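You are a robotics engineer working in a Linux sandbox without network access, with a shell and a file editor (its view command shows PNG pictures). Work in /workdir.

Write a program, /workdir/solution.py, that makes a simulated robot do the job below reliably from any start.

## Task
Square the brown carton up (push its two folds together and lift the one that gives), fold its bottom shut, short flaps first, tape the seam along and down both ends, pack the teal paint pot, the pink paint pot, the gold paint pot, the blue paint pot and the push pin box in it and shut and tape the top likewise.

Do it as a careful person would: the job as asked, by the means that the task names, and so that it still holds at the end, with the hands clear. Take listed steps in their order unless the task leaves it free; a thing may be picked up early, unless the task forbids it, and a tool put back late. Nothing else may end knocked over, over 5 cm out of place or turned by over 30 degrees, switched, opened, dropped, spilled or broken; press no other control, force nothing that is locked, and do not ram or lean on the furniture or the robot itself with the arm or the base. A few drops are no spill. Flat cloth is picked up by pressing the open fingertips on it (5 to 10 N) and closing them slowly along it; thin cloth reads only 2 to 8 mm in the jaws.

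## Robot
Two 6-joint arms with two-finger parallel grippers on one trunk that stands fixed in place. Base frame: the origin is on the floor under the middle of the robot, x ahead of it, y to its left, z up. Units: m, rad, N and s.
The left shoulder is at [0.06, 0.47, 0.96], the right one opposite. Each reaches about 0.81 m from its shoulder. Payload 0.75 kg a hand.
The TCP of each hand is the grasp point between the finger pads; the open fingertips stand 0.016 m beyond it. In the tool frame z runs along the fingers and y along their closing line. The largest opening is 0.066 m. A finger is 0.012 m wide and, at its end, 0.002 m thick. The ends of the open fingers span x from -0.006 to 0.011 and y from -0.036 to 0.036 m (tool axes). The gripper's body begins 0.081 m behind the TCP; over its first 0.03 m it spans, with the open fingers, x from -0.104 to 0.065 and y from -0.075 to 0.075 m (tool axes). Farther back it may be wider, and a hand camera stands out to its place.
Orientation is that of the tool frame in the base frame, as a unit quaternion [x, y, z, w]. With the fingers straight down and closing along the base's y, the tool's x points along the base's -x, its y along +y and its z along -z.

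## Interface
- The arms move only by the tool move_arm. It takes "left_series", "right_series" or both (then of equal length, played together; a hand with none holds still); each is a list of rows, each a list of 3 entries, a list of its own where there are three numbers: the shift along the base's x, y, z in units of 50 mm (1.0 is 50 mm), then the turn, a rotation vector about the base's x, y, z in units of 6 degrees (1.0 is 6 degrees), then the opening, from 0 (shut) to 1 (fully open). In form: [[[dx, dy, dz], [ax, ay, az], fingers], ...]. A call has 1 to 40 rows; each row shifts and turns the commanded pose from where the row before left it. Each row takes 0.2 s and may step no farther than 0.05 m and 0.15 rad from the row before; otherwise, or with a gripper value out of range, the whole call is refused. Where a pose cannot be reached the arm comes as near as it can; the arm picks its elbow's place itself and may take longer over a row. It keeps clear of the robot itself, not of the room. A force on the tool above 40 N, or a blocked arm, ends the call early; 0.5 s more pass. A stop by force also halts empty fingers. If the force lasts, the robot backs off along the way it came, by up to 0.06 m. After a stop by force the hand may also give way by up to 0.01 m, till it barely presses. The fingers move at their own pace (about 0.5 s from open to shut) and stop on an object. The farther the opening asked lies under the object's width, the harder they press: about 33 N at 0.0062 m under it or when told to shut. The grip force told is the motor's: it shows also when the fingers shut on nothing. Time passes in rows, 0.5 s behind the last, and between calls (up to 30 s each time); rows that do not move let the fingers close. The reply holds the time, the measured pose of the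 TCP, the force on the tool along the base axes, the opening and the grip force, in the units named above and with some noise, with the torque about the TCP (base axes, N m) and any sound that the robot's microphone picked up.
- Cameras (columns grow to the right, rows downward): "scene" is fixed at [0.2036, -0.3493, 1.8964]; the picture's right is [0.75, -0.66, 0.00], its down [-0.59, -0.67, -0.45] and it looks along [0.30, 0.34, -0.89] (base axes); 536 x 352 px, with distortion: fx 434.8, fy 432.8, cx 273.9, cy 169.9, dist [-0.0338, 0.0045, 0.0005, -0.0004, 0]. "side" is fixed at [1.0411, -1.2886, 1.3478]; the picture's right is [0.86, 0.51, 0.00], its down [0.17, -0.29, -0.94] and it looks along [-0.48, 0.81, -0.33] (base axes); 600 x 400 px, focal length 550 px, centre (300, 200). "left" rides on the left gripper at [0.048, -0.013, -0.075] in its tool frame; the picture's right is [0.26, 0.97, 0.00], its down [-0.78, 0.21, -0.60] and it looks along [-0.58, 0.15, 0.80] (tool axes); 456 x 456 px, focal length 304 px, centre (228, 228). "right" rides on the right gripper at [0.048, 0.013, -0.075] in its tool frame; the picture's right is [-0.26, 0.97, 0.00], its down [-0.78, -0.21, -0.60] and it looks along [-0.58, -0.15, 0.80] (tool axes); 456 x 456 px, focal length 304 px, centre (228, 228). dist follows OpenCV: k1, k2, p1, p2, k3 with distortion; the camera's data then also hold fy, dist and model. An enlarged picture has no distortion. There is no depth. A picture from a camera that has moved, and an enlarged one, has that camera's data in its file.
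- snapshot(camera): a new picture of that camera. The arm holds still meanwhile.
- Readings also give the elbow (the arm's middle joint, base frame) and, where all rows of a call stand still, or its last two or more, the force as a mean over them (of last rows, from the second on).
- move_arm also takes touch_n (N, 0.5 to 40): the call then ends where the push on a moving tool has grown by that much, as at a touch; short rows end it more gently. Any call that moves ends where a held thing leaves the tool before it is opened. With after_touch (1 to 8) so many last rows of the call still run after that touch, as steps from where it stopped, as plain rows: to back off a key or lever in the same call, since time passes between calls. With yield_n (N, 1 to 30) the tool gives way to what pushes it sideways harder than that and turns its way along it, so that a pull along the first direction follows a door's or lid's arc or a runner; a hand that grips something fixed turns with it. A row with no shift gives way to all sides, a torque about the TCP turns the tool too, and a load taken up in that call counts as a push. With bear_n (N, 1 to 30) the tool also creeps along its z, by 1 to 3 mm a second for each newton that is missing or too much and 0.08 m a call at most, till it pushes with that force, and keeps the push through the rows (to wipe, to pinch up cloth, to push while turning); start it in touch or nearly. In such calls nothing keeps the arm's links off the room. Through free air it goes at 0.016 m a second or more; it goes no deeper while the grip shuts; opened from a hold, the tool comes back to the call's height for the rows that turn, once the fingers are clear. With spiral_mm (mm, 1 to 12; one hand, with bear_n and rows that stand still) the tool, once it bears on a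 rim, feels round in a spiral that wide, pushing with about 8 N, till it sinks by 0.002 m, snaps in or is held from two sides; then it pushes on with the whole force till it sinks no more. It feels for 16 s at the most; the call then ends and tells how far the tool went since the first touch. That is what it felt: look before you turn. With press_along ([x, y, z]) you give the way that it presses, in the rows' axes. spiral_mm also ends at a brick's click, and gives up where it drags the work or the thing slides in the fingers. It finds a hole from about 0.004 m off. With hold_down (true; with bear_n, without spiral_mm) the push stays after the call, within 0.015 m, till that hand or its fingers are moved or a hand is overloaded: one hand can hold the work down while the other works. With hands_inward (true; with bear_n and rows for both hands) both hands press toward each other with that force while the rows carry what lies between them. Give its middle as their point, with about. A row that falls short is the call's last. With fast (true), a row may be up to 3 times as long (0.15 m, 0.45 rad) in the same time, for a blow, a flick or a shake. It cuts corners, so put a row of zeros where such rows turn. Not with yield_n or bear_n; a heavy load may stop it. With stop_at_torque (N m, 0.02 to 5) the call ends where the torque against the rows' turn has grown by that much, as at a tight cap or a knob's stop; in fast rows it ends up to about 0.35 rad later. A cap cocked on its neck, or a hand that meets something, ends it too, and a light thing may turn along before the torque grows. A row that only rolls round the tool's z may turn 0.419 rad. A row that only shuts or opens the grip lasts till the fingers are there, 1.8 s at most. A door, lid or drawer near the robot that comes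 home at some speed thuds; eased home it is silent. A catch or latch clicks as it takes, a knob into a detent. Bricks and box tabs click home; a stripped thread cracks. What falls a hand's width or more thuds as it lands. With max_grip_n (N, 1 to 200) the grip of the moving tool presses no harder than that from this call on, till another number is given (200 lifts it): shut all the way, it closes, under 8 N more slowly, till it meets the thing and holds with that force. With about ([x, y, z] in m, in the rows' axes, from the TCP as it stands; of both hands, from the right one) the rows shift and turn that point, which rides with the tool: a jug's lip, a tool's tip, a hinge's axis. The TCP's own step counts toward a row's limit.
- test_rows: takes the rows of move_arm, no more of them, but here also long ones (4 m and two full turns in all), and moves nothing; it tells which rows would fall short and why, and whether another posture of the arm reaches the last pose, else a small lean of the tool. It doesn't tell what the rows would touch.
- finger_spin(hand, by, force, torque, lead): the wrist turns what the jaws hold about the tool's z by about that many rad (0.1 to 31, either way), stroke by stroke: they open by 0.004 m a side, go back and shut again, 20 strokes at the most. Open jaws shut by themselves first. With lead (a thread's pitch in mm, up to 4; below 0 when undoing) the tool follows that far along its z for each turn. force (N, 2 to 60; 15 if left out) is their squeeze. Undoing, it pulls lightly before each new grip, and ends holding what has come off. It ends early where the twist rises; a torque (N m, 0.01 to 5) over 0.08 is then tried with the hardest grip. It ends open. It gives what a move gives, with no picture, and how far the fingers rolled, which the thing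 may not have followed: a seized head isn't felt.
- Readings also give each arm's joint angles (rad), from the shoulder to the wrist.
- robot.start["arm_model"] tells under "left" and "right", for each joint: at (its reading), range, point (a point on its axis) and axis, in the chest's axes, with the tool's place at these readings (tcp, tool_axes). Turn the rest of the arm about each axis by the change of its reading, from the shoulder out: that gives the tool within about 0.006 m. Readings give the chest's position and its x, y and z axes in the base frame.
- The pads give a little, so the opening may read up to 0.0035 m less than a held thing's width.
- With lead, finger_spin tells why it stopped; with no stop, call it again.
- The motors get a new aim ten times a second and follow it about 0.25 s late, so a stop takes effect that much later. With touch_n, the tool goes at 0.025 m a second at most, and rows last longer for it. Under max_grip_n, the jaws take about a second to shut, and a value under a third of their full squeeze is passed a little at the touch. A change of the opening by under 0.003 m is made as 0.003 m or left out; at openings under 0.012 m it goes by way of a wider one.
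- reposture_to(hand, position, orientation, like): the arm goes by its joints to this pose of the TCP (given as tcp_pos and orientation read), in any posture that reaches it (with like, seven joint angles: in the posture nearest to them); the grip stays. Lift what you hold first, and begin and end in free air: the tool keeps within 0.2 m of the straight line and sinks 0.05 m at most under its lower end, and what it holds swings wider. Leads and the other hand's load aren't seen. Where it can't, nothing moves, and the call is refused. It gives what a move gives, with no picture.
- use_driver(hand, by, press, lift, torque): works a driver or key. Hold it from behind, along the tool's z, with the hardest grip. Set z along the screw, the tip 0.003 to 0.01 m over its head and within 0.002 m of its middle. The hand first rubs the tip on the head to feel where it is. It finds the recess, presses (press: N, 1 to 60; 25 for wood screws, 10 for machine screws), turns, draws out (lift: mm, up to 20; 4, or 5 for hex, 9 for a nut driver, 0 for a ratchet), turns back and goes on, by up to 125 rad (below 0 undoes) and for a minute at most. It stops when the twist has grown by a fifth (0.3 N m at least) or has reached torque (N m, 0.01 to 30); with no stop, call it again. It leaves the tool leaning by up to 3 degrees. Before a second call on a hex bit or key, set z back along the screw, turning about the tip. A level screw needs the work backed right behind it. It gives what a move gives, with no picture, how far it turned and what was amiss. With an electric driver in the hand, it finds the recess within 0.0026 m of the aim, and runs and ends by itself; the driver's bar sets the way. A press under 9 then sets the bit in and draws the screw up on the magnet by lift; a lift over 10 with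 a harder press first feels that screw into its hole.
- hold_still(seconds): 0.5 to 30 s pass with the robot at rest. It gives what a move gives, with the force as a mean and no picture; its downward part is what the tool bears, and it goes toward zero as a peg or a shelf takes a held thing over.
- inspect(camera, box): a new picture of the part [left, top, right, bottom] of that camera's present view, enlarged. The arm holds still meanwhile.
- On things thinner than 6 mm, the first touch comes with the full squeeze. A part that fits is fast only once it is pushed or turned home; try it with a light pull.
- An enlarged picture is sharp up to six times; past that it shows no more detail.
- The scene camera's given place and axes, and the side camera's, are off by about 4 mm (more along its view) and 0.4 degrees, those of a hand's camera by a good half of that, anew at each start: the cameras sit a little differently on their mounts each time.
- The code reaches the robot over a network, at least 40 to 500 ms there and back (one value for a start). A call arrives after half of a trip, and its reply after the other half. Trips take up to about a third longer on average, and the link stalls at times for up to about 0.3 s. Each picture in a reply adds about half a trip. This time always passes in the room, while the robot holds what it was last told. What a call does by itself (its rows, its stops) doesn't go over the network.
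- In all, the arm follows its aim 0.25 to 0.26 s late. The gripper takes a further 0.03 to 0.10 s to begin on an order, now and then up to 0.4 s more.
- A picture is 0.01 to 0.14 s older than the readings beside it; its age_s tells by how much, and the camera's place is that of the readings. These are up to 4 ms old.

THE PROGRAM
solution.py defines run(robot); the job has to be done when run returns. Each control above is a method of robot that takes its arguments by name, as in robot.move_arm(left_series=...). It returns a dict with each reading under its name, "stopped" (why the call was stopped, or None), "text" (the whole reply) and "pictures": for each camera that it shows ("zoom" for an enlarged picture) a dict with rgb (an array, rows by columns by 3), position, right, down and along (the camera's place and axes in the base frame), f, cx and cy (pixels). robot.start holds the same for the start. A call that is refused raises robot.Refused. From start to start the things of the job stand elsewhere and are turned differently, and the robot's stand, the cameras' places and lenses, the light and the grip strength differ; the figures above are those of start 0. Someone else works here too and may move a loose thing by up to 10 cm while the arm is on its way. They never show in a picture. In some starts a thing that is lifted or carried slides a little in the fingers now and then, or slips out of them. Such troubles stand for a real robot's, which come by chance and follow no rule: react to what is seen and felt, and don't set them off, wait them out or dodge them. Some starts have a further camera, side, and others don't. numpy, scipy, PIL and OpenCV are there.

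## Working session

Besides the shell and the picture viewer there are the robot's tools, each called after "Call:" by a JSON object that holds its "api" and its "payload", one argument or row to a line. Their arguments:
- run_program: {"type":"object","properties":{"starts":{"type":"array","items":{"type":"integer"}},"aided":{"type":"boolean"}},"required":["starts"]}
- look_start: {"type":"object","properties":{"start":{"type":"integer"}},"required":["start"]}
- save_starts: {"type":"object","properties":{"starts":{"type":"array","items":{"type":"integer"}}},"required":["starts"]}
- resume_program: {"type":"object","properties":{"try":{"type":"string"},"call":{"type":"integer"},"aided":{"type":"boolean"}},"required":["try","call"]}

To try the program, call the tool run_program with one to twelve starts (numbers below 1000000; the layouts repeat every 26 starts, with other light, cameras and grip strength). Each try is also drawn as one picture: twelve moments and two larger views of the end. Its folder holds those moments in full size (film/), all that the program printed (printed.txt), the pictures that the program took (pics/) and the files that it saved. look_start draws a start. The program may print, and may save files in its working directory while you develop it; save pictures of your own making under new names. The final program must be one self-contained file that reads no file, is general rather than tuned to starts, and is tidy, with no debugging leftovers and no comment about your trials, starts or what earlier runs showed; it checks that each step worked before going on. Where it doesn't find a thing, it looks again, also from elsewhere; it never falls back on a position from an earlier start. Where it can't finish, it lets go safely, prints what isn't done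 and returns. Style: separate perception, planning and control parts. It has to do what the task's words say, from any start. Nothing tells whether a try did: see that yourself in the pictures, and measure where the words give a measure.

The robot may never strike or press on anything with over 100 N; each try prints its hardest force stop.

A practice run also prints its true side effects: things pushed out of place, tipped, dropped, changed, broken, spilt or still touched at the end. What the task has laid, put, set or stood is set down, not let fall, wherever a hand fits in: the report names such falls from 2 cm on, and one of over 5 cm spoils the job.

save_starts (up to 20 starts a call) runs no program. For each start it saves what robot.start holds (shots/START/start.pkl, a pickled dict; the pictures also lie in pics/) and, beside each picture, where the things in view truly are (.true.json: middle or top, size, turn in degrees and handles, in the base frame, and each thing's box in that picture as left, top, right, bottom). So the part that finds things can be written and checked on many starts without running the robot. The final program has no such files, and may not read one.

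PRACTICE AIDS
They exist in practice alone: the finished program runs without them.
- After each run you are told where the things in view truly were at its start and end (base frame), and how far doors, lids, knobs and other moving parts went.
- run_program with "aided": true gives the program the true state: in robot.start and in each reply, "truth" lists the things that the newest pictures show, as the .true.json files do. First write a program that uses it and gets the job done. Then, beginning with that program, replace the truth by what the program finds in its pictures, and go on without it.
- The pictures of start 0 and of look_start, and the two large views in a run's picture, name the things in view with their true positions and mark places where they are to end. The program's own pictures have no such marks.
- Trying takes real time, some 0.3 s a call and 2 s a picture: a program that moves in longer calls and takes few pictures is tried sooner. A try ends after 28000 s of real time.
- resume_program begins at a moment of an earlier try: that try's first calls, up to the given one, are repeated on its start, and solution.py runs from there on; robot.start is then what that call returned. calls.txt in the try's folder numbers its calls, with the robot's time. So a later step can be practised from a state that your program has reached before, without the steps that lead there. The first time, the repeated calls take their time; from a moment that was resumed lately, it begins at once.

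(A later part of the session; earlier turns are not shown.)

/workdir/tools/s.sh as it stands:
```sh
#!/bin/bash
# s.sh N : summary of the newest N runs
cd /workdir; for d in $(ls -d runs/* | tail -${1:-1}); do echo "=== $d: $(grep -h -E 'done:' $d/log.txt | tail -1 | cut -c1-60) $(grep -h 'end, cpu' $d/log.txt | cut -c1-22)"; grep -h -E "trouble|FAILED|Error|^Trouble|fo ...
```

```bash
cd /workdir; cat src/j_job.py src/k_run.py
```

```text
# ======================================================================================
# Control: the steps of the job
# ======================================================================================

CLAMP = 10.0
RELEASE_OPENING = 0.061
ALL_FLAPS = {(wall, end): 0.06 for wall in WALLS for end in (BOTTOM, TOP)}
BOTTOM_FLAPS = [(wall, BOTTOM) for wall in WALLS]


class Job(Handler):

    def __init__(self, robot):
        super().__init__(robot)
        self.gun_place, self.gun_left, self.taped = None, None, set()

    def make_room(self):
        start = self.carton.wall_frame("front")
        gap = start.gap_to(flat_carton(*FLAT_PLACE, self.world.table).wall_frame("front"))
        swept = [cuboid((-0.105, -0.01, -0.124), (0.255, 0.1, 0.124), frame=start.moved(gap * share)) for share in (0.1, 0.4, 0.7, 1)]
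        self.clear_space(WORK_SPACE + swept)

    def lay_straight(self):
        """Slides the flat carton to where both hands get at its folds."""
        goal = flat_carton(*FLAT_PLACE, self.world.table)

        def done():
            gap = self.carton.pose.gap_to(goal.pose)
            return np.linalg.norm(gap[:2]) < 0.02 and abs(gap[5]) < rad(4)

        def slide():
            ways = self.approach(CARTON, lambda: self.plan_both(
                lambda hand: sliding_ways(self.carton, goal, hand), 0, ["table"], [CARTON]), 0)
            self.rig.follow({arm: way[:1] for arm, way in ways.items()})
            self.rig.press({arm: -UP * 6 for arm in ways})
            self.rig.follow({arm: way[1:-1] for arm, way in ways.items()}, 0.008)
            self.rig.press({arm: NO_PUSH for arm in ways})
            self.rig.follow({arm: way[-1:] for arm, way in ways.items()})
            self.world.put(goal)
            self.look_again(CARTON, *self.arms)

        self.persist("laying the carton straight", done, slide)

    def open_out(self):
        """Pushes the two folds together and lifts the one that gives."""
        slants = itertools.cycle(np.radians((39, 34, 42)))

        def squeeze():
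            self.lay_straight()
            slant = next(slants)
            ways = self.approach(CARTON, lambda: self.plan_both(
                lambda hand: [(0, fold_way(self.carton, hand, slant))], FOLD_OPENING, ["table"], [CARTON], EITHER_ROLL[:1]), FOLD_OPENING)
            flat, across = self.carton, self.carton.wall_frame("front").R[:, 0]
            self.rig.follow({arm: way[:1] for arm, way in ways.items()}, 0.012)
            self.rig.follow({arm: way[1:2] for arm, way in ways.items()}, 0.004, pushes={arm: -UP * 2 for arm in ways})
            self.rig.press({self.left: -UP * 7})
            went = level(self.rig.bear({self.right: -across * 5 - UP * 2})[self.right])
            self.rig.press({self.left: across * 9 - UP * 7, self.right: -across * 9 - UP})
            ways[self.right] = [pose.shifted(went) for pose in ways[self.right]]
            for reached, corner in enumerate(SQUARING[1:], 2):
                force = np.interp(corner, (rad(16), rad(42)), (15, 3))
                self.rig.follow({arm: [way[reached]] for arm, way in ways.items()}, 0.005,
                                pushes={self.left: across * force - UP * 7, self.right: -across * force})
                span = np.linalg.norm(self.right.pose.p - self.left.pose.p) - np.linalg.norm(self.right.target.p - self.left.target.p)
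                if rad(20) < corner < rad(50) and not -0.016 < span < 0.007:
                    break
            self.rig.wait(2)
            self.rig.follow({arm: way[reached:0:-1][:5] for arm, way in ways.items()}, pushes={arm: NO_PUSH for arm in ways})
            self.rig.follow({self.left: [self.left.target.shifted(UP * 0.03 - across * 0.03)],
                             self.right: [self.right.target.shifted(UP * 0.01 + across * 0.05)]})
            self.world.put(flat.changed(corner=rad(32)))
            self.look_again(CARTON, *self.arms, corner=0.15, or_else=[flat])

        self.persist("opening the carton out", lambda: self.carton.corner > rad(22), squeeze, 5)

    def stand_up(self):
        """Lifts the carton by its upper bottom flap and stands it on its open top."""
        def lift():
            self.park(self.left)
            pinch, lifted, over, landing, end, clear = self.approach(CARTON, lambda: {
                self.right: self.plan(self.right, raising_ways(self.carton), RAISE_OPENING, without=[CARTON])}, RAISE_OPENING)[self.right]
            lying = self.carton
            self.rig.follow({self.right: [pinch]})
            self.right.opening = 0
            self.rig.follow({self.right: [pinch, lifted]}, 0.03)
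            self.rig.wait(3)
            self.rig.follow({self.right: [over]})
            self.rig.follow({self.right: [landing, end]}, 0.006)
            self.rig.grip({self.right: PINCH_OPENING})
            self.rig.follow({self.right: [clear]})
            self.world.put(standing_carton(*STAND_PLACE, self.world.table, HUNG_CORNER))
            self.look_again(CARTON, self.right, corner=0.2, flaps=ALL_FLAPS, or_else=[lying])

        self.persist("standing the carton up", lambda: self.carton.pose.R[2, 2] > 0.9, lift)

    def steer(self, walls, place, bends=()):
        """Takes the carton by two opposite upright flaps, bends it to some corner angles and carries it to a place."""
        def plan():
            cartons = carried(self.carton, place, bends)
            return self.plan_both(lambda hand: steering_ways(cartons, wall_for(cartons[-1], walls, hand)), PINCH_OPENING, without=[CARTON])

        ways = self.approach(CARTON, plan, PINCH_OPENING, corner=0.05, flaps=ALL_FLAPS)
        self.rig.follow({arm: way[:1] for arm, way in ways.items()})
        self.rig.grip({arm: 0 for arm in ways})
        self.rig.follow({arm: way[1:-1] for arm, way in ways.items()}, 0.012, 0.06)
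        self.rig.grip({arm: PINCH_OPENING for arm in ways})
        self.rig.follow({arm: way[-1:] for arm, way in ways.items()})
        pinched = [(wall, self.carton.upper_end) for wall in walls]
        self.world.put(carried(self.carton, place, bends)[-1].changed(flaps={flap: 0.6 * self.carton.flaps[flap] for flap in pinched}))
        self.look_again(CARTON, *self.arms, corner=0.12, flaps={**ALL_FLAPS, **dict.fromkeys(pinched, 0.12)})

    def bring_to(self, place, within=0.015):
        """Carries the carton by its upper long flaps to a place (x, y, yaw), unless it is there."""
        def there():
            pose = self.carton.pose
            return np.linalg.norm(pose.p[:2] - place[:2]) < within and abs(wrap(2 * (pose.yaw - place[2]))) / 2 < within * 5

        self.persist("moving the carton", there, lambda: self.steer(LONG_WALLS, place))

    def square_up(self):
        """Opens the flat carton out, stands it up and bends it past square, so that it keeps its shape."""
        self.make_room()
        self.open_out()
        self.stand_up()
        self.persist("bending the carton square", lambda: abs(self.carton.corner - np.pi / 2) < rad(8),
                     lambda: self.steer(SHORT_WALLS, FOLD_PLACE, np.radians((151 if self.carton.corner < np.pi / 2 else 70, 90))))

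    # Folding

    def upper_flaps(self, walls):
        return [self.carton.flaps[wall, self.carton.upper_end] for wall in walls]

    def push_flaps(self, ways, pushes, steps):
        """Drives hands through some steps of their ways, each pushing along its own row of directions."""
        for i in steps:
            lag = self.rig.drive({arm: ways[arm][i] for arm in pushes}, {arm: pushes[arm][i] for arm in pushes}, 12)
            if lag > 0.02:
                raise Trouble("the flaps jam")

    def let_spring(self, ways, farthest):
        """Takes the hands back along their ways, and sees how far the flaps, which were bent so far, have sprung back."""
        self.rig.press({arm: NO_PUSH for arm in ways})
        count = min(map(len, ways.values())) * 2 // 3
        self.rig.follow({arm: way[::-1][:count] + [way[-count].shifted(UP * 0.07)] for arm, way in ways.items()})
        end = self.carton.upper_end
        self.world.put(self.carton.changed(flaps={(wall, end): sprung_back(angle) for wall, angle in farthest.items()}))
        self.look_again(CARTON, *self.arms, corner=0.03, flaps={(wall, end): 0.25 for wall in WALLS})

    def fold_pair(self, walls, farthest):
        """Pushes two opposite upper flaps at once, inward or outward as far as an angle."""
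        moving = [(wall, self.carton.upper_end) for wall in walls]
        angles = folding_angles(self.carton, walls, farthest)
        ways = self.approach(CARTON, lambda: self.plan_both(
            lambda hand: folding_ways(self.carton, wall_for(self.carton, walls, hand), angles), 0, walls, moving),
            0, corner=0.03, flaps={flap: 0.1 for flap in moving})
        self.rig.follow({arm: way[:1] for arm, way in ways.items()}, 0.012)
        pushes = {arm: folding_pushes(self.carton, wall_for(self.carton, walls, arm.hand), angles) for arm in ways}
        self.push_flaps(ways, pushes, range(1, len(angles)))
        self.let_spring(ways, {wall: farthest for wall in walls})

    def press_shut(self, arm, wall, bracing):
        """Pushes an upper long flap shut with one hand, and gives its way. The other hand keeps its place, pushing along `bracing`."""
        flap, other = (wall, self.carton.upper_end), self.rig.other(arm)
        angles = folding_angles(self.carton, [wall], np.pi / 2)
        way = self.approach(CARTON, lambda: {arm: self.plan(
            arm, folding_ways(self.carton, wall, angles), 0, WALLS, [(each, flap[1]) for each in SHORT_WALLS + (wall,)], other.balls)},
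            0, flaps={flap: 0.2})[arm]
        self.rig.follow({arm: way[:1]}, 0.012)
        pushes = {arm: folding_pushes(self.carton, wall, angles)}
        if bracing is not None:
            pushes[other] = [bracing] * len(way)
        self.push_flaps({arm: way, other: [other.target] * len(way)}, pushes, range(1, len(way)))
        self.world.put(self.carton.changed(flaps={flap: np.pi / 2}))
        return way

    def fold_long_flaps(self):
        """The left hand rolls one long flap over while the right holds the short ones down; then both are pressed shut."""
        end, left, right = self.carton.upper_end, self.left, self.right
        first, second = (wall_for(self.carton, LONG_WALLS, hand) for hand in HANDS)
        moving = [(wall, end) for wall in SHORT_WALLS + (first,)]

        def plan():
            angles = np.linspace(self.carton.flaps[first, end], ROLLED, 7)
            return self.plan_both(lambda hand: rolling_ways(self.carton, first, angles) if hand == "left"
                                  else holding_ways(self.carton, second, len(angles)), (ROLL_OPENING, FULL_OPENING), SHORT_WALLS, moving)

        ways = self.approach(CARTON, plan, (ROLL_OPENING, FULL_OPENING), corner=0.03, flaps={(wall, end): 0.1 for wall in WALLS})
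        self.rig.follow({left: ways[left][:1]}, 0.012)
        self.rig.grip({left: 0})
        self.rig.drive({right: ways[right][0]}, {right: -UP}, 8)
        self.rig.follow({left: ways[left][1:-1]}, 0.006)
        self.rig.follow({right: ways[right][-1:]}, pushes={right: NO_PUSH})
        self.world.put(self.carton.changed(flaps={**dict.fromkeys(moving, rad(88)), (first, end): ROLLED}))
        ways[right] = self.press_shut(right, second, self.carton.wall_frame(first).R[:, 1])
        self.rig.press({left: NO_PUSH, right: -UP * 14})
        self.rig.grip({left: ROLL_OPENING / 2})
        self.rig.follow({left: ways[left][-1:]})
        self.world.put(self.carton.changed(flaps={(first, end): sprung_back(ROLLED)}))
        ways[left] = self.press_shut(left, first, None)
        self.rig.press({arm: -UP * 10 for arm in ways}, 8)
        self.let_spring(ways, dict.fromkeys(LONG_WALLS, np.pi / 2))

    def fold_shut(self):
        """Folds the upper flaps, the short ones first. Over the packed things these cannot be bent as far."""
        def short_flaps():
            self.bring_to(FOLD_PLACE)
            self.fold_pair(SHORT_WALLS, rad(128 if self.world.packed else 142))

        def long_flaps():
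            self.bring_to(WORK_PLACE)
            self.fold_long_flaps()

        self.clear_space(WORK_SPACE)
        self.persist("folding the short flaps", lambda: min(self.upper_flaps(SHORT_WALLS)) > rad(66), short_flaps)
        self.persist("folding the long flaps", lambda: min(self.upper_flaps(LONG_WALLS)) > rad(38), long_flaps)

    def roll_over(self):
        """Clamps the carton between the hands, rolls it over in the air and sets it down on its bottom."""
        def plan():
            for skew, sense in itertools.product(np.radians((6, 12, 0, 18)), (1, -1)):
                states[:] = overturned(self.carton.slid(0, 0, skew), self.world.table, sense)
                with contextlib.suppress(Trouble):
                    return self.plan_both(lambda hand: clamping_ways(states, wall_for(states[0], LONG_WALLS, hand)), FULL_OPENING, without=[CARTON])
            raise Trouble("the hands cannot turn the carton over")

        def squeeze(carton, down=0):
            return {arm: carton.wall_frame(wall_for(states[0], LONG_WALLS, arm.hand)).R[:, 1] * CLAMP - UP * down for arm in self.arms}

        states = []
        ways = self.approach(CARTON, plan, FULL_OPENING, corner=0.02)
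        self.rig.follow({arm: way[:1] for arm, way in ways.items()}, 0.008)
        self.rig.follow({arm: way[1:2] for arm, way in ways.items()}, 0.002, pushes=squeeze(states[0]))
        for i, carton in enumerate(states[1:], 2):
            self.rig.follow({arm: [way[i]] for arm, way in ways.items()}, 0.01, 0.07, squeeze(carton, 2 * (carton is states[-1])))
            span = np.linalg.norm(self.right.pose.p - self.left.pose.p) - np.linalg.norm(self.right.target.p - self.left.target.p)
            if span < -0.02:
                raise Trouble("the carton is no longer between the hands")
        self.rig.press({arm: NO_PUSH for arm in ways})
        self.rig.follow({arm: way[-1:] for arm, way in ways.items()})
        self.world.put(states[-1])
        self.look_again(CARTON, *self.arms, corner=0.03, flaps={(wall, TOP): 0.1 for wall in WALLS})

    def turn_over(self):
        self.clear_space(WORK_SPACE)
        self.persist("turning the carton over", lambda: self.carton.upper_end == TOP, self.roll_over)

    # Packing

    def packing_room(self, arm, opening, *touching):
        return self.room(arm, opening, ("table",) + touching, BOTTOM_FLAPS)

    def packing_grips(self, arm, name):
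        """The leans and rolls of the tool with which a thing goes into the carton easily, best first."""
        thing, options = self.world[name], []
        for lean, roll in itertools.product(np.radians((14, 20) if name == PINS else (26, 32)), EITHER_ROLL):
            hold = (grasp(thing, lean, thing.pose.yaw + np.pi / 2) @ roll).inverse() @ thing.pose
            room = self.packing_room(arm, RELEASE_OPENING, name).carrying(filling(thing.changed(hold).boxes()))
            options += [(score, lean, roll) for score, _ in ranked_ways(room, packing_ways(self.carton, name, hold), None, 0.002, AS_GIVEN, 1)]
< truncated lines 261-263 >
...ns, key=lambda option: -option[0])]

    def put_in(self, name):
        arm = self.arm_for(name)
        self.park(self.rig.other(arm))
        grips = self.packing_grips(arm, name)

        def pick():
            for lean, roll in grips:
                with contextlib.suppress(NoWay):
                    return {arm: self.plan(arm, grasp_ways(self.world[name], lean), FULL_OPENING, ["table"], [name], rolls=(roll,))}
            raise NoWay(f"the {name} cannot be taken as it has to be")

        def lower():
            return {arm: self.plan(arm, packing_ways(self.carton, name, arm.hold), RELEASE_OPENING, ["table"], BOTTOM_FLAPS, least=0.001, rolls=AS_GIVEN)}

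        try:
            grip, = self.approach(name, pick, FULL_OPENING)[arm]
        except NoWay:
            return self.shift_item(name, WORK_SPACE + self.world[name].boxes())
        self.take(arm, name, grip)
        self.rig.follow({arm: [grip.shifted(UP * 0.06)]})
        arm.check_hold()
        self.travel(arm, lower()[arm][0])
        self.look_at_load(arm)
        down, = self.approach(CARTON, lower, 0, flaps={(wall, TOP): 0.04 for wall in WALLS})[arm]
        above = arm.target
        try:
            self.rig.follow({arm: [above.moved(above.gap_to(down) * 0.7)]})
            self.rig.settle(arm)
            self.rig.follow({arm: [down]}, 0.008, pushes={arm: -UP * 1.5})
            if arm.pose.p[2] - down.p[2] > 0.012:
                raise Trouble(f"the {name} does not reach the carton's floor")
            self.release(arm, RELEASE_OPENING, self.carton.floor.p[2])
        finally:
            self.rig.follow({arm: [above]}, pushes={arm: NO_PUSH})
        self.look_inside(arm, name)

    def nudge(self, name):
        pot = self.world[name]
        arm = self.left if pot.pose.p[1] < self.carton.pose.p[1] else self.right
        self.park(self.rig.other(arm))
        start, end, above = self.approach(CARTON, lambda: {arm: self.plan(
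            arm, nudging_ways(self.carton, self.world[name]), 0, ["table", name], BOTTOM_FLAPS, least=0)}, 0)[arm]
        try:
            self.rig.follow({arm: [start]})
            self.rig.settle(arm)
            self.rig.grip({arm: FULL_OPENING})
            self.rig.follow({arm: [end]}, 0.005, pushes={arm: unit(end.p - start.p)})
        finally:
            arm.opening = 0.04
            self.rig.follow({arm: [start, above]}, pushes={arm: NO_PUSH})
        along = self.carton.floor.inverse()(self.world[name].pose.p)[0]
        self.world.put(self.world[name].slid(*self.carton.floor.R[:2, 0] * (math.copysign(POT_CORNER, along) - along), 0))
        self.look_inside(arm, name)

    def open_wide(self):
        """Sees to it that the carton stands at its place for packing, with its long flaps bent outward."""
        self.bring_to(PACK_PLACE, 0.03)
        self.persist("bending the long flaps outward", lambda: max(self.upper_flaps(LONG_WALLS)) < rad(-14),
                     lambda: self.fold_pair(LONG_WALLS, rad(-47)))

    def pack(self):
        def put_in():
            self.open_wide()
            self.put_in(name)

        for name in ITEMS:
            self.persist(f"packing the {name}", lambda: self.carton.holds(self.world[name]), put_in, 5)
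            self.world.packed.add(name)
            if name in POTS:
                self.persist(f"pushing the {name} into its corner", lambda: abs(self.carton.floor.inverse()(
                    self.world[name].pose.p)[0]) > POT_CORNER - 0.009, lambda: self.nudge(name))

    # Taping

    def take_gun(self):
        """Grips the gun's handle lightly, so that the gun swings nose down as it is raised, and then firmly."""
        arm = self.right
        way = self.approach(GUN, lambda: {arm: self.plan(
            arm, raising_gun_ways(self.world[GUN]), GUN_OPENING, ["table"], [GUN], rolls=AS_GIVEN)}, GUN_OPENING)[arm]
        lying = self.world[GUN].pose
        if self.gun_place is None or self.gun_left is not None and np.linalg.norm(lying.p - self.gun_left) > 0.025:
            self.gun_place = lying
        self.gun_left = None
        self.rig.follow({arm: [way[0].shifted(UP * 0.009)]}, 0.012)
        for opening in (0.038, 0.03, 0.03):
            self.rig.grip({arm: opening})
            self.rig.touch_down(arm)
            self.rig.grip({arm: 0}, 30)
            if arm.width < DEEP_GRIP:
                break
        if not (fits_in(GUN, arm.width) and arm.width < DEEP_GRIP):
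            raise Trouble("the fingers did not shut deep round the gun's handle")
        way = [pose.shifted(UP * (arm.pose.p[2] - way[0].p[2])) for pose in way]
        self.rig.grip({arm: 0}, 10)
        self.rig.follow({arm: way[1:-1]}, 0.012, pushes={arm: UP * 2})
        self.rig.grip({arm: 0})
        arm.take_up(GUN, GUN_HOLD)
        self.rig.follow({arm: way[-1:]}, 0.012, pushes={arm: NO_PUSH})
        arm.check_hold()

    def look_at_gun(self, *views):
        """Measures how the gun lies in the right hand, with the scene camera and in some further views."""
        arm, best = self.right, 0.28
        arm.check_hold()
        pose = arm.pose @ arm.hold
        views = [view for view in views if view] + [self.rig.scene_view(pose((0.03, 0, 0)), 0.22)]
        for swivel in (0, 0.12, -0.12, 0.27, -0.27):
            guess = Thing(GUN, pose.turned(arm.pose.R[:, 1] * swivel, arm.pose.p))
            gun, fit = measure(views, guess, self.around(), guess.slips_in(arm.pose, 0.007, 0.08, 0.06))
            if fit.share > best:
                arm.take_up(GUN, arm.pose.inverse() @ gun.pose)
                best = fit.share + 0.05
            if best > 0.6:
                break

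    def put_back(self, arm):
        """Sets the gun's nose down where it lay and lets it swing flat."""
        if arm.held != GUN:
            return super().put_back(arm)

        def plan():
            way = best_way(self.room(arm, touching=["table"]).carrying(NO_LOAD), lowering_gun_ways(self.gun_place, arm.hold), arm.goal, rolls=AS_GIVEN)
            if way is None:
                raise Trouble("the gun cannot be put back")
            return way

        arm.take_up(GUN, GUN_HOLD)
        self.travel(arm, plan()[0])
        self.look_at_gun()
        way = plan()
        self.rig.follow({arm: way[:2]}, 0.008)
        arm.check_hold()
        arm.unload()
        self.rig.grip({arm: 0}, 10)
        self.rig.follow({arm: way[2:-1]}, 0.012)
        self.rig.grip({arm: GUN_OPENING})
        self.rig.follow({arm: way[-1:]})
        self.world.put(Thing(GUN, self.gun_place))
        self.gun_left = self.look_again(GUN, arm).pose.p

    def gun_balls(self, seam, places):
        """The balls that the right arm and the gun fill at some places of the seam."""
        arm = self.right
        q = arm.linkage.joints([seam.gun_at(place) @ arm.hold.inverse() for place in places])
        if not joint_margin(q).min() > 0:
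            raise Trouble("the gun cannot be led along the seam")
        middles, radii = arm.linkage.balls(q, arm.width, arm.load)
        return middles.reshape(-1, 3), np.tile(radii, len(q))

    def set_roller(self, seam, place, by_way_of):
        """Leads the roller, just clear of the carton, by some places to another, and presses it on there."""
        arm = self.right
        first, *rest = (seam.gun_at(each, 0.008) @ arm.hold.inverse() for each in by_way_of)
        self.rig.follow({arm: [first]}, 0.004, pushes={arm: NO_PUSH})
        self.rig.follow({arm: rest or [first]}, 0.008)
        self.rig.follow({arm: [seam.gun_at(place) @ arm.hold.inverse()]}, 0.003, pushes={arm: seam.push(place)})

    def true_up(self, seam, place):
        """Lifts the roller, which has just been measured near a place, and sets it squarely on the seam. Gives its true place."""
        middle, _, onward = seam.at(place)
        place += (self.right.pose(self.right.contact) - middle) @ onward
        self.set_roller(seam, place, [place])
        return place

    def roll_tape(self, seam, start, end):
        """Draws the pressed roller over a face of the carton, step by step from where it is found to be.

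        The gun rocks in the fingers as it is pressed, so its hold is corrected by where the face lies.
        """
        arm, pull, aside, place = self.right, 1.0, 0.0, start
        (_, outward, onward), across = seam.at(start), seam.frame.R[:, 1]
        for _ in range(int((end - start) / 0.008) + 3):
            arm.check_hold()
            gone = arm.pose(arm.contact) - seam.at(start)[0]
            place = max(place, start + gone @ onward)
            arm.take_up(GUN, arm.hold.shifted(-outward @ arm.pose.R * (gone @ outward)))
            if place > end - 0.004:
                return
            self.rig.follow({arm: [seam.gun_at(min(place + 0.016, end)) @ arm.hold.inverse()]}, 0.008,
                            pushes={arm: onward * pull + across * aside + seam.push(start)})
            pull = np.clip(pull + 0.4 * arm.missing(onward)[1], 0, 6)
            aside = np.clip(aside + 0.4 * arm.missing(across)[1], -2.5, 2.5)
        raise Trouble("the gun sticks")

    def tip_gun(self, seam, drooping):
        """Lifts the roller off at the near edge and tips the gun back about it, which makes it sink into another hold."""
        arm = self.right
        sinking = arm.hold.gap_to(drooping)
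        first, *rest = (seam.gun_at(place, 0.008) @ arm.hold.moved(sinking * share).inverse()
                        for place, share in zip(np.linspace(Seam.TIP, Seam.FLAT, 8), np.linspace(0, 1, 8)))
        self.rig.follow({arm: [first]}, 0.004, pushes={arm: NO_PUSH})
        arm.take_up(GUN, drooping)
        self.rig.follow({arm: rest}, 0.012)
        self.look_at_gun()

    def look_along(self, seam):
        """Measures the hanging gun with the left hand's camera, which looks along the seam."""
        roll = self.right.pose(self.right.hold((0.07, 0, 0)))
        self.look_at_gun(self.glance(self.left, roll, 0.3, 0.15, leaning(seam.frame.R[:, 0], rad(65))))

    def tape_stroke(self):
        """Holds the flaps shut with the left hand and draws the tape up the far end, along the seam and down the near end."""
        left, right, end = self.left, self.right, self.carton.upper_end
        flaps = [(wall, end) for wall in WALLS]
        seam = Seam(self.carton)
        self.travel(right, seam.gun_at(Seam.START, 0.045).shifted(UP * 0.02) @ right.hold.inverse())
        self.look_along(seam)
        hanging = right.hold
        astride = self.approach(CARTON, lambda: {left: self.plan(
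            left, astride_ways(Seam(self.carton)), FULL_OPENING, WALLS, flaps, self.gun_balls(Seam(self.carton), (Seam.START, -0.12, Seam.CAUGHT)))},
            FULL_OPENING, flaps=dict.fromkeys(flaps, 0.1))[left]
        self.rig.follow({left: astride}, 0.008, pushes={left: -UP * 8})
        self.rig.press({left: -UP * HOLD_DOWN})
        self.world.put(self.carton.changed(flaps=dict.fromkeys(flaps, np.pi / 2)))
        seam = Seam(self.look_again(CARTON, left, corner=0.02))
        self.set_roller(seam, Seam.START, [Seam.START - 0.008])
        self.roll_tape(seam, Seam.START, -Seam.WALL - 0.006)
        right.take_up(GUN, hanging @ GUN_PUSHED)
        self.set_roller(seam, Seam.LANDING, np.linspace(-Seam.WALL, Seam.LANDING, 6))
        self.roll_tape(seam, Seam.LANDING, Seam.CAUGHT)

        self.rig.press({left: NO_PUSH})
        self.rig.follow({left: [backed(left.target, 0.04)]})
        self.look_along(seam)
        way = self.plan(left, side_hold_ways(seam), 0, WALLS, flaps, self.gun_balls(seam, (*np.linspace(Seam.CAUGHT, Seam.TIP, 5), Seam.FLAT, Seam.END)))
        self.travel(left, way[0], 0)
        self.rig.follow({left: way[1:]}, 0.008)
        self.rig.press({left: -UP * HOLD_DOWN})
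        seam = Seam(self.look_again(CARTON, left))
        self.roll_tape(seam, self.true_up(seam, Seam.CAUGHT), Seam.TIP)
        self.tip_gun(seam, hanging @ GUN_DROOP)
        self.set_roller(seam, Seam.WALL + 0.02, np.linspace(Seam.FLAT, Seam.WALL + 0.02, 5))
        self.roll_tape(seam, Seam.WALL + 0.02, Seam.WALL + 0.031)
        self.look_at_gun()
        self.roll_tape(seam, self.true_up(seam, Seam.WALL + 0.031), Seam.END)
        self.rig.follow({right: [seam.gun_at(Seam.END, 0.008) @ right.hold.inverse()]}, 0.004, pushes={right: NO_PUSH})
        self.rig.follow({right: [pose @ right.hold.inverse() for pose in seam.parting()]}, 0.012)
        self.rig.press({left: NO_PUSH})
        self.rig.follow({left: way[:1]})

    def tape_holds(self, arm):
        """Looks with a hand's camera at whether the tape lies along its half of the seam and down that end."""
        frame, side = Seam(self.carton).frame, -1 if arm is self.left else 1
        points = frame([(side * x, 0, 0) for x in np.arange(0, 0.1, 0.01)] + [(side * Seam.FLAT, 0, -z) for z in np.arange(0.015, 0.036, 0.004)])
        shown = tape_shown(self.rig.scene_view(frame.p, 0.2), points, frame.R[:, 1]) & (frame.p[2] - points[:, 2] < 0.005)
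        for seed in range(3):
            view = self.glance(arm, frame((side * 0.09, 0, -0.02)), 0.3, 0.1 + 0.1 * seed, leaning(-side * frame.R[:, 0], rad(50)), seed)
            if view is not None:
                shown |= tape_shown(view, points, frame.R[:, 1])
            if shown.all():
                break
        return shown.all()

    def tape(self):
        """Tapes the upper seam and puts the gun back."""
        end = self.carton.upper_end

        def attempt():
            self.persist("taking the gun", lambda: self.right.held == GUN, self.take_gun, 4)
            self.tape_stroke()
            self.put_back(self.right)
            self.park()
            self.look_again(CARTON, flaps={(wall, end): 0.1 for wall in LONG_WALLS})
            for arm in self.arms:
                if min(self.upper_flaps(LONG_WALLS)) < rad(80) or not self.tape_holds(arm):
                    raise Trouble("the tape does not lie all along the seam and down both ends")
                self.park(arm)
            self.taped.add(end)

        self.persist("taping the seam", lambda: end in self.taped, attempt)

    def steps(self):
        return [("finding the things", self.survey), ("squaring the carton up", self.square_up),
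                ("folding the bottom shut", self.fold_shut), ("taping the bottom", self.tape),
                ("turning the carton over", self.turn_over), ("packing", self.pack),
                ("folding the top shut", self.fold_shut), ("taping the top", self.tape)]


def run(robot):
    job = Job(robot)
    steps = job.steps()
    try:
        while steps:
            steps[0][1]()
            print("done:", steps.pop(0)[0])
    except Trouble as trouble:
        print(f"stopped, as {trouble}. Not done: {', '.join(what for what, _ in steps)}")
        try:
            job.back_off()
        except Trouble as further:
            print(f"the hands could not be cleared: {further}")
```

Call:
{"api": "run_program", "payload": {
  "starts": [1,2,3,4,5,8],
  "aided": true
}}

```text
start 1: the program ran to its end; ended at 696 s after 349 calls; force stops 0; side effects: none; picture: runs/128_start1/film.png
truly, at the start (base frame, m): brown carton middle [0.448, 0.084, 0.742], turned -84.0 degrees; teal paint pot middle [0.639, 0.237, 0.76], turned -64.0 degrees; brown carton inside top [0.406, 0.079, 0.818], turned -84.0 degrees; pink paint pot middle [0.718, 0.363, 0.76], turned -105.0 degrees; gold paint pot middle [0.565, -0.28, 0.76], turned -73.0 degrees; blue paint pot middle [0.672, -0.277, 0.76], turned -100.0 degrees; push pin box middle [0.477, 0.373, 0.757], turned -91.0 degrees; brown carton left bottom flap middle [0.363, 0.105, 0.748], turned to 0.0 degrees (shut 90.0, open 0.0); brown carton left wall middle [0.445, 0.114, 0.748], turned to 2.0 degrees (shut 90.0, open 0.0); brown carton front bottom flap middle [0.362, 0.075, 0.742], turned to 0.0 degrees (shut 90.0, open 0.0); brown carton left top flap middle [0.527, 0.122, 0.748],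 turned to 0.0 degrees (shut 90.0, open 0.0); brown carton front top flap middle [0.534, 0.092, 0.742], turned to 0.0 degrees (shut 90.0, open 0.0); brown carton back bottom flap middle [0.378, -0.074, 0.751], turned to 0.0 degrees (shut 90.0, open 0.0); brown carton back wall middle [0.464, -0.065, 0.751], turned to 178.0 degrees (shut 90.0, open 0.0)
truly, at the end (base frame, m): brown carton middle [0.399, -0.051, 0.864], turned -35.0 degrees; teal paint pot middle [0.607, 0.35, 0.76], turned -64.0 degrees; brown carton inside top [0.443, 0.013, 0.906], turned -35.0 degrees; pink paint pot middle [0.718, 0.363, 0.76], turned -105.0 degrees; gold paint pot middle [0.565, -0.28, 0.76], turned -73.0 degrees; blue paint pot middle [0.672, -0.277, 0.76], turned -100.0 degrees; push pin box middle [0.477, 0.373, 0.757], turned -91.0 degrees
truly, parts that move: brown carton left bottom flap turns from 90 (shut) to 0 (open) degrees: 0 at the start, -0.5 to 138.6 on the way, 90 at the end; brown carton left wall turns from 90 (shut) to 0 (open) degrees: 2 at the start, 2 to 134.8 on the way, 89.3 at the end; brown carton front bottom flap turns from 90 (shut) to 0 (open) degrees: 0 at the start, -0.2 to 90.3 on the way, 90.3 at the end; brown carton left top flap turns from 90 (shut) to 0 (open) degrees: 0 at the start, -1.3 to 1 on the way, 1 at the end; brown carton front top flap turns from 90 (shut) to 0 (open) degrees: 0 at the start, -0.6 to 4 on the way, -0.2 at the end; brown carton back bottom flap turns from 90 (shut) to 0 (open) degrees: 0 at the start, -2.9 to 90.3 on the way, 90.3 at the end; brown carton back wall turns from 90 (shut) to 0 (open) degrees: 178 at the start, 45.2 to 178 on the way, 90.7 at the end; brown carton back top flap turns from 90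 (shut) to 0 (open) degrees: 0 at the start, -1 to 3.9 on the way, 3.7 at the end

start 2: the program ran to its end; ended at 1643 s after 707 calls; force stops 0; side effects: none; picture: runs/128_start2/film.png
truly, at the start (base frame, m): brown carton middle [0.451, 0.098, 0.742], turned -80.0 degrees; teal paint pot middle [0.704, 0.212, 0.76], turned -116.0 degrees; brown carton inside top [0.409, 0.091, 0.818], turned -80.0 degrees; pink paint pot middle [0.598, 0.367, 0.76], turned -60.0 degrees; gold paint pot middle [0.68, -0.13, 0.76], turned -95.0 degrees; blue paint pot middle [0.653, -0.289, 0.76], turned -70.0 degrees; push pin box middle [0.525, 0.275, 0.757], turned -87.0 degrees; brown carton back bottom flap middle [0.392, -0.065, 0.751], turned to 0.0 degrees (shut 90.0, open 0.0); brown carton right bottom flap middle [0.401, -0.094, 0.744], turned to -0.0 degrees (shut 90.0, open 0.0); brown carton back wall middle [0.477, -0.05, 0.751], turned to 178.0 degrees (shut 90.0, open 0.0); brown carton right wall middle [0.482, -0.079, 0.744], turned to 2.0 degrees (shut 90.0, open 0.0); brown carton left bottom flap middle [0.364, 0.113, 0.748], turned to 0.0 degrees (shut 90.0, open 0.0); brown carton front bottom flap middle [0.366, 0.083, 0.742], turned to 0.0 degrees (shut 90.0, open 0.0); brown carton left wall middle [0.445, 0.128, 0.748], turned to 2.0 degrees (shut 90.0, open 0.0); brown carton back top flap middle [0.562, -0.034, 0.751], turned to 0.0 degrees (shut 90.0, open 0.0); brown carton right top flap middle [0.563, -0.065, 0.744], turned to -0.0 degrees (shut 90.0, open 0.0)
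truly, at the end (base frame, m): brown carton middle [0.398, -0.08, 0.79], turned -178.0 degrees; teal paint pot middle [0.475, -0.036, 0.767], turned 137.0 degrees; brown carton inside top [0.396, -0.004, 0.748], turned -178.0 degrees; pink paint pot middle [0.6, 0.371, 0.76], turned -61.0 degrees; gold paint pot middle [0.68, -0.13, 0.76], turned -95.0 degrees; blue paint pot middle [0.653, -0.289, 0.76], turned -70.0 degrees; push pin box middle [0.48, 0.408, 0.757], turned -52.0 degrees; red tape gun middle [0.566, -0.417, 0.769], turned -12.0 degrees
truly, parts that move: brown carton back bottom flap turns from 90 (shut) to 0 (open) degrees: 0 at the start, -11.4 to 90.3 on the way, 90 at the end; brown carton right bottom flap turns from 90 (shut) to 0 (open) degrees: -0 at the start, -0.6 to 137.5 on the way, 89.7 at the end; brown carton back wall turns from 90 (shut) to 0 (open) degrees: 178 at the start, 45 to 178 on the way, 91.7 at the end; brown carton right wall turns from 90 (shut) to 0 (open) degrees: 2 at the start, 2 to 135 on the way, 88.3 at the end; brown carton left bottom flap turns from 90 (shut) to 0 (open) degrees: 0 at the start, -0.6 to 136.5 on the way, 89.7 at the end; brown carton front bottom flap turns from 90 (shut) to 0 (open) degrees: 0 at the start, -2.4 to 90.3 on the way, 90 at the end; brown carton left wall turns from 90 (shut) to 0 (open) degrees: 2 at the start, 2 to 135 on the way, 88.3 at the end; brown carton back top flap turns from 90 (shut) to 0 (open) degrees: 0 at the start, -48.1 to 1.5 on the way, -23 at the end

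start 3: the program ran to its end; ended at 1860 s after 961 calls; force stops 1, the hardest at 40 N; side effects: none; picture: runs/128_start3/film.png
truly, at the start (base frame, m): teal paint pot middle [0.613, 0.225, 0.76], turned -90.0 degrees; brown carton inside top [0.401, 0.143, 0.818], turned -117.0 degrees; pink paint pot middle [0.617, 0.343, 0.76], turned -94.0 degrees; gold paint pot middle [0.48, -0.281, 0.76], turned -126.0 degrees; blue paint pot middle [0.655, -0.269, 0.76], turned -120.0 degrees; push pin box middle [0.441, 0.373, 0.757], turned -86.0 degrees; brown carton left bottom flap middle [0.378, 0.188, 0.748], turned to 0.0 degrees (shut 90.0, open 0.0); brown carton front bottom flap middle [0.361, 0.163, 0.742], turned to 0.0 degrees (shut 90.0, open 0.0); brown carton left wall middle [0.452, 0.15, 0.748], turned to 2.0 degrees (shut 90.0, open 0.0); brown carton back bottom flap middle [0.293, 0.03, 0.751], turned to 0.0 degrees (shut 90.0, open 0.0); brown carton right bottom flap middle [0.282, 0.001, 0.744], turned to -0.0 degrees (shut 90.0, open 0.0); brown carton left top flap middle [0.525, 0.112, 0.748], turned to 0.0 degrees (shut 90.0, open 0.0); brown carton right wall middle [0.356, -0.037, 0.744], turned to 2.0 degrees (shut 90.0, open 0.0); brown carton back wall middle [0.369, -0.01, 0.751], turned to 178.0 degrees (shut 90.0, open 0.0); brown carton front top flap middle [0.515, 0.084, 0.742], turned to 0.0 degrees (shut 90.0, open 0.0); brown carton right top flap middle [0.429, -0.074, 0.744], turned to -0.0 degrees (shut 90.0, open 0.0)
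truly, at the end (base frame, m): brown carton middle [0.351, -0.067, 0.79], turned 132.0 degrees; teal paint pot middle [0.33, 0.021, 0.767], turned -33.0 degrees; brown carton inside top [0.408, -0.015, 0.748], turned 132.0 degrees; pink paint pot middle [0.439, -0.095, 0.767], turned 144.0 degrees; gold paint pot middle [0.489, -0.048, 0.767], turned 176.0 degrees; blue paint pot middle [0.383, 0.069, 0.767], turned -70.0 degrees; push pin box middle [0.398, -0.018, 0.764], turned -180.0 degrees; red tape gun middle [0.504, -0.422, 0.769], turned -20.0 degrees
truly, parts that move: brown carton left bottom flap turns from 90 (shut) to 0 (open) degrees: 0 at the start, -0.3 to 138 on the way, 89.7 at the end; brown carton front bottom flap turns from 90 (shut) to 0 (open) degrees: 0 at the start, -0.3 to 90.3 on the way, 90 at the end; brown carton left wall turns from 90 (shut) to 0 (open) degrees: 2 at the start, 2 to 134.5 on the way, 89.5 at the end; brown carton back bottom flap turns from 90 (shut) to 0 (open) degrees: 0 at the start, -10 to 90.3 on the way, 90 at the end; brown carton right bottom flap turns from 90 (shut) to 0 (open) degrees: -0 at the start, -0.4 to 136.7 on the way, 89.7 at the end; brown carton left top flap turns from 90 (shut) to 0 (open) degrees: 0 at the start, -1.3 to 130.7 on the way, 86.5 at the end; brown carton right wall turns from 90 (shut) to 0 (open) degrees: 2 at the start, 2 to 134.5 on the way, 89.5 at the end; brown carton back wall turns from 90 (shut) to 0 (open) degrees: 178 at the start, 45.5 to 178 on the way, 90.5 at the end

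start 4: the program ran to its end; ended at 967 s after 400 calls; force stops 0; side effects: kit gun is still touched; picture: runs/128_start4/film.png
truly, at the start (base frame, m): brown carton middle [0.463, 0.092, 0.742], turned -93.0 degrees; teal paint pot middle [0.59, 0.215, 0.76], turned -79.0 degrees; brown carton inside top [0.421, 0.095, 0.818], turned -93.0 degrees; pink paint pot middle [0.61, 0.322, 0.76], turned -102.0 degrees; gold paint pot middle [0.499, -0.312, 0.76], turned -84.0 degrees; blue paint pot middle [0.743, -0.344, 0.76], turned -105.0 degrees; push pin box middle [0.463, 0.29, 0.757], turned -90.0 degrees; brown carton left bottom flap middle [0.382, 0.127, 0.748], turned to 0.0 degrees (shut 90.0, open 0.0); brown carton back bottom flap middle [0.369, -0.053, 0.751], turned to 0.0 degrees (shut 90.0, open 0.0); brown carton front bottom flap middle [0.377, 0.097, 0.742], turned to 0.0 degrees (shut 90.0, open 0.0); brown carton left wall middle [0.464, 0.123, 0.748], turned to 2.0 degrees (shut 90.0, open 0.0); brown carton back wall middle [0.455, -0.057, 0.751], turned to 178.0 degrees (shut 90.0, open 0.0); brown carton left top flap middle [0.547, 0.118, 0.748], turned to 0.0 degrees (shut 90.0, open 0.0); brown carton front top flap middle [0.549, 0.088, 0.742], turned to 0.0 degrees (shut 90.0, open 0.0); brown carton back top flap middle [0.542, -0.062, 0.751], turned to 0.0 degrees (shut 90.0, open 0.0)
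truly, at the end (base frame, m): brown carton middle [0.47, -0.111, 0.864], turned -32.0 degrees; teal paint pot middle [0.332, 0.352, 0.76], turned -79.0 degrees; brown carton inside top [0.51, -0.045, 0.906], turned -32.0 degrees; pink paint pot middle [0.61, 0.322, 0.76], turned -102.0 degrees; gold paint pot middle [0.499, -0.312, 0.76], turned -84.0 degrees; blue paint pot middle [0.743, -0.344, 0.76], turned -105.0 degrees; push pin box middle [0.456, 0.403, 0.757], turned -55.0 degrees; red tape gun middle [0.565, -0.463, 0.923], turned 17.0 degrees; brown carton right wall middle [0.603, -0.102, 0.864], turned to 88.7 degrees (shut 90.0, open 0.0); brown carton right bottom flap middle [0.57, -0.081, 0.908], turned to 90.0 degrees (shut 90.0, open 0.0); brown carton front bottom flap middle [0.49, -0.078, 0.912], turned to 90.3 degrees (shut 90.0, open 0.0); brown carton front top flap middle [0.47, -0.11, 0.778], turned to 0.6 degrees (shut 90.0, open 0.0)
truly, parts that move: brown carton left bottom flap turns from 90 (shut) to 0 (open) degrees: 0 at the start, -0.1 to 136.6 on the way, 90 at the end; brown carton back bottom flap turns from 90 (shut) to 0 (open) degrees: 0 at the start, -7.9 to 90.3 on the way, 90.1 at the end; brown carton front bottom flap turns from 90 (shut) to 0 (open) degrees: 0 at the start, -1.9 to 90.3 on the way, 90.3 at the end; brown carton left wall turns from 90 (shut) to 0 (open) degrees: 2 at the start, 2 to 134.5 on the way, 88.7 at the end; brown carton back wall turns from 90 (shut) to 0 (open) degrees: 178 at the start, 45.5 to 178 on the way, 91.3 at the end; brown carton left top flap turns from 90 (shut) to 0 (open) degrees: 0 at the start, -1.3 to 0.6 on the way, 0.6 at the end; brown carton front top flap turns from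 90 (shut) to 0 (open) degrees: 0 at the start, -1.2 to 5.9 on the way, 0.6 at the end; brown carton back top flap turns from 90 (shut) to 0 (open) degrees: 0 at the start, -1.2 to 4.2 on the way, 4.2 at the end

start 5: the program ran to its end; ended at 1426 s after 653 calls; force stops 0; side effects: none; picture: runs/128_start5/film.png
truly, at the start (base frame, m): brown carton middle [0.475, 0.01, 0.742], turned -105.0 degrees; teal paint pot middle [0.556, 0.215, 0.76], turned -73.0 degrees; brown carton inside top [0.434, 0.021, 0.818], turned -105.0 degrees; pink paint pot middle [0.674, 0.346, 0.76], turned -45.0 degrees; gold paint pot middle [0.657, -0.217, 0.76], turned -73.0 degrees; blue paint pot middle [0.7, -0.296, 0.76], turned -94.0 degrees; push pin box middle [0.381, 0.287, 0.757], turned -58.0 degrees; brown carton left bottom flap middle [0.404, 0.061, 0.748], turned to 0.0 degrees (shut 90.0, open 0.0); brown carton front bottom flap middle [0.392, 0.033, 0.742], turned to 0.0 degrees (shut 90.0, open 0.0); brown carton left wall middle [0.483, 0.039, 0.748], turned to 2.0 degrees (shut 90.0, open 0.0); brown carton left top flap middle [0.563, 0.017, 0.748], turned to 0.0 degrees (shut 90.0, open 0.0); brown carton front top flap middle [0.558, -0.013, 0.742], turned to 0.0 degrees (shut 90.0, open 0.0); red tape gun middle [0.551, -0.427, 0.769], turned 3.0 degrees; brown carton back bottom flap middle [0.352, -0.111, 0.751], turned to 0.0 degrees (shut 90.0, open 0.0)
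truly, at the end (base frame, m): brown carton middle [0.395, -0.086, 0.79], turned -179.0 degrees; teal paint pot middle [0.545, 0.382, 0.76], turned -71.0 degrees; brown carton inside top [0.394, -0.009, 0.748], turned -179.0 degrees; pink paint pot middle [0.674, 0.346, 0.76], turned -45.0 degrees; gold paint pot middle [0.657, -0.217, 0.76], turned -73.0 degrees; blue paint pot middle [0.7, -0.296, 0.76], turned -94.0 degrees; push pin box middle [0.326, 0.351, 0.757], turned -57.0 degrees; red tape gun middle [0.552, -0.429, 0.769], turned -15.0 degrees
truly, parts that move: brown carton left bottom flap turns from 90 (shut) to 0 (open) degrees: 0 at the start, -0.1 to 137 on the way, 89.7 at the end; brown carton front bottom flap turns from 90 (shut) to 0 (open) degrees: 0 at the start, -6.4 to 90.3 on the way, 90.1 at the end; brown carton left wall turns from 90 (shut) to 0 (open) degrees: 2 at the start, 2 to 132.6 on the way, 88.7 at the end; brown carton left top flap turns from 90 (shut) to 0 (open) degrees: 0 at the start, -1.3 to 0 on the way, -1 at the end; brown carton front top flap turns from 90 (shut) to 0 (open) degrees: 0 at the start, -37.7 to 2.8 on the way, -17.1 at the end; brown carton back bottom flap turns from 90 (shut) to 0 (open) degrees: 0 at the start, -10.9 to 90.3 on the way, 90 at the end; brown carton back wall turns from 90 (shut) to 0 (open) degrees: 178 at the start, 47.4 to 178 on the way, 91.3 at the end; brown carton back top flap turns from 90 (shut) to 0 (open) degrees: 0 at the start, -46.5 to 1.6 on the way, -21.4 at the end

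start 8: the program ran to its end; ended at 1908 s after 978 calls; force stops 0; side effects: none; picture: runs/128_start8/film.png
truly, at the start (base frame, m): brown carton middle [0.332, 0.063, 0.742], turned -77.0 degrees; teal paint pot middle [0.48, 0.229, 0.76], turned -52.0 degrees; brown carton inside top [0.291, 0.054, 0.818], turned -77.0 degrees; pink paint pot middle [0.498, 0.382, 0.76], turned -85.0 degrees; gold paint pot middle [0.692, -0.212, 0.76], turned -76.0 degrees; blue paint pot middle [0.683, -0.313, 0.76], turned -72.0 degrees; push pin box middle [0.267, 0.233, 0.757], turned -80.0 degrees; brown carton left top flap middle [0.405, 0.111, 0.748], turned to 0.0 degrees (shut 90.0, open 0.0); brown carton left wall middle [0.325, 0.093, 0.748], turned to 2.0 degrees (shut 90.0, open 0.0); brown carton front top flap middle [0.416, 0.083, 0.742], turned to 0.0 degrees (shut 90.0, open 0.0); brown carton left bottom flap middle [0.245, 0.074, 0.748], turned to 0.0 degrees (shut 90.0, open 0.0); brown carton front bottom flap middle [0.248, 0.044, 0.742], turned to 0.0 degrees (shut 90.0, open 0.0); red tape gun middle [0.381, -0.377, 0.769], turned 8.0 degrees; brown carton back top flap middle [0.45, -0.063, 0.751], turned to 0.0 degrees (shut 90.0, open 0.0); brown carton back wall middle [0.365, -0.083, 0.751], turned to 178.0 degrees (shut 90.0, open 0.0); carton leaflet middle [0.724, 0.112, 0.873], turned -93.0 degrees
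truly, at the end (base frame, m): brown carton middle [0.383, -0.125, 0.79], turned 148.0 degrees; teal paint pot middle [0.338, -0.044, 0.767], turned 131.0 degrees; brown carton inside top [0.423, -0.059, 0.748], turned 148.0 degrees; pink paint pot middle [0.471, -0.131, 0.767], turned -135.0 degrees; gold paint pot middle [0.371, 0.012, 0.767], turned -5.0 degrees; blue paint pot middle [0.508, -0.069, 0.767], turned -54.0 degrees; push pin box middle [0.414, -0.068, 0.764], turned 16.0 degrees; red tape gun middle [0.387, -0.378, 0.769], turned -7.0 degrees
truly, parts that move: brown carton left top flap turns from 90 (shut) to 0 (open) degrees: 0 at the start, -1.3 to 127.7 on the way, 90 at the end; brown carton left wall turns from 90 (shut) to 0 (open) degrees: 2 at the start, 2 to 135 on the way, 88.5 at the end; brown carton front top flap turns from 90 (shut) to 0 (open) degrees: 0 at the start, -44.9 to 90.3 on the way, 90.2 at the end; brown carton left bottom flap turns from 90 (shut) to 0 (open) degrees: 0 at the start, -0.9 to 136.4 on the way, 89.7 at the end; brown carton front bottom flap turns from 90 (shut) to 0 (open) degrees: 0 at the start, -0.5 to 90.3 on the way, 90 at the end; brown carton back top flap turns from 90 (shut) to 0 (open) degrees: 0 at the start, -46.6 to 90.3 on the way, 90.3 at the end; brown carton back wall turns from 90 (shut) to 0 (open) degrees: 178 at the start, 45 to 178 on the way, 91.5 at the end; brown carton back bottom flap turns from 90 (shut) to 0 (open) degrees: 0 at the start, -10.2 to 90.3 on the way, 90 at the end
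```

```bash
cd /workdir; tools/s.sh 6 200 14
```

```text
=== runs/128_start1: #248 done: folding the bottom shut cpu 11 #349 end, cpu 24.7 TRU
#5 > search carton | TRUE 
#329 trouble with taping the seam: the right arm cannot follow that way
#335 FAILED taping the bottom Traceback (most recent call last):
=== runs/128_start2: #389 done: turning the carton over cpu 3 #707 end, cpu 79.5 TRU
#5 > search carton | TRUE 
#505 trouble with packing the pink paint pot: the carton does not keep its place
#550 trouble with packing the pink paint pot: the carton does not keep its place
#597 trouble with packing the pink paint pot: the carton does not keep its place
#643 trouble with packing the pink paint pot: the carton does not keep its place
#689 trouble with packing the pink paint pot: the carton does not keep its place
#700 FAILED packing Traceback (most recent call last):
=== runs/128_start3: #725 done: folding the top shut cpu 10 #961 end, cpu 76.5 TRU
#5 > search carton | TRUE 
#556 trouble with packing the blue paint pot: stopped in row 4 (right hand): the held thing left the tool; the commanded pose is now the measured one
#715     stopped in row 2 (right hand): the force on the tool passed its limit at 40 N (the readings are from after the stop); the commanded pose is now the measured one
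#717 trouble with folding the long flaps: stopped in row 2 (right hand): the force on the tool passed its limit at 40 N (the readings are from after the stop); the commanded pose is now the measured o
#803 trouble with taping the seam: the gun sticks
#878 trouble with taping the seam: the gun cannot be led along the seam
#940 trouble with taping the seam: the carton does not keep its place
#954 FAILED taping the top Traceback (most recent call last):
=== runs/128_start4: #265 done: folding the bottom shut cpu 11 #400 end, cpu 27.0 TRU
#5 > search carton | TRUE 
#375 tape_holds left False
#375 trouble with taping the seam: the tape does not lie all along the seam and down both ends
ValueError: cannot convert float NaN to integer
=== runs/128_start5: #387 done: turning the carton over cpu 3 #653 end, cpu 72.5 TRU
#5 > search carton | TRUE 
#447 trouble with packing the teal paint pot: the carton does not keep its place
#493 trouble with packing the teal paint pot: the carton does not keep its place
#540 trouble with packing the teal paint pot: the carton does not keep its place
#587 trouble with packing the teal paint pot: the carton does not keep its place
#635 trouble with packing the teal paint pot: the carton does not keep its place
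#646 FAILED packing Traceback (most recent call last):
=== runs/128_start8: #978 done: taping the top cpu 4 #978 end, cpu 93.3 TRU
#5 > search carton | TRUE 
#473 trouble with packing the pink paint pot: stopped in row 4 (left hand): the held thing left the tool; the commanded pose is now the measured one
#587 trouble with packing the blue paint pot: the carton does not keep its place
#633 trouble with packing the blue paint pot: the carton does not keep its place
```

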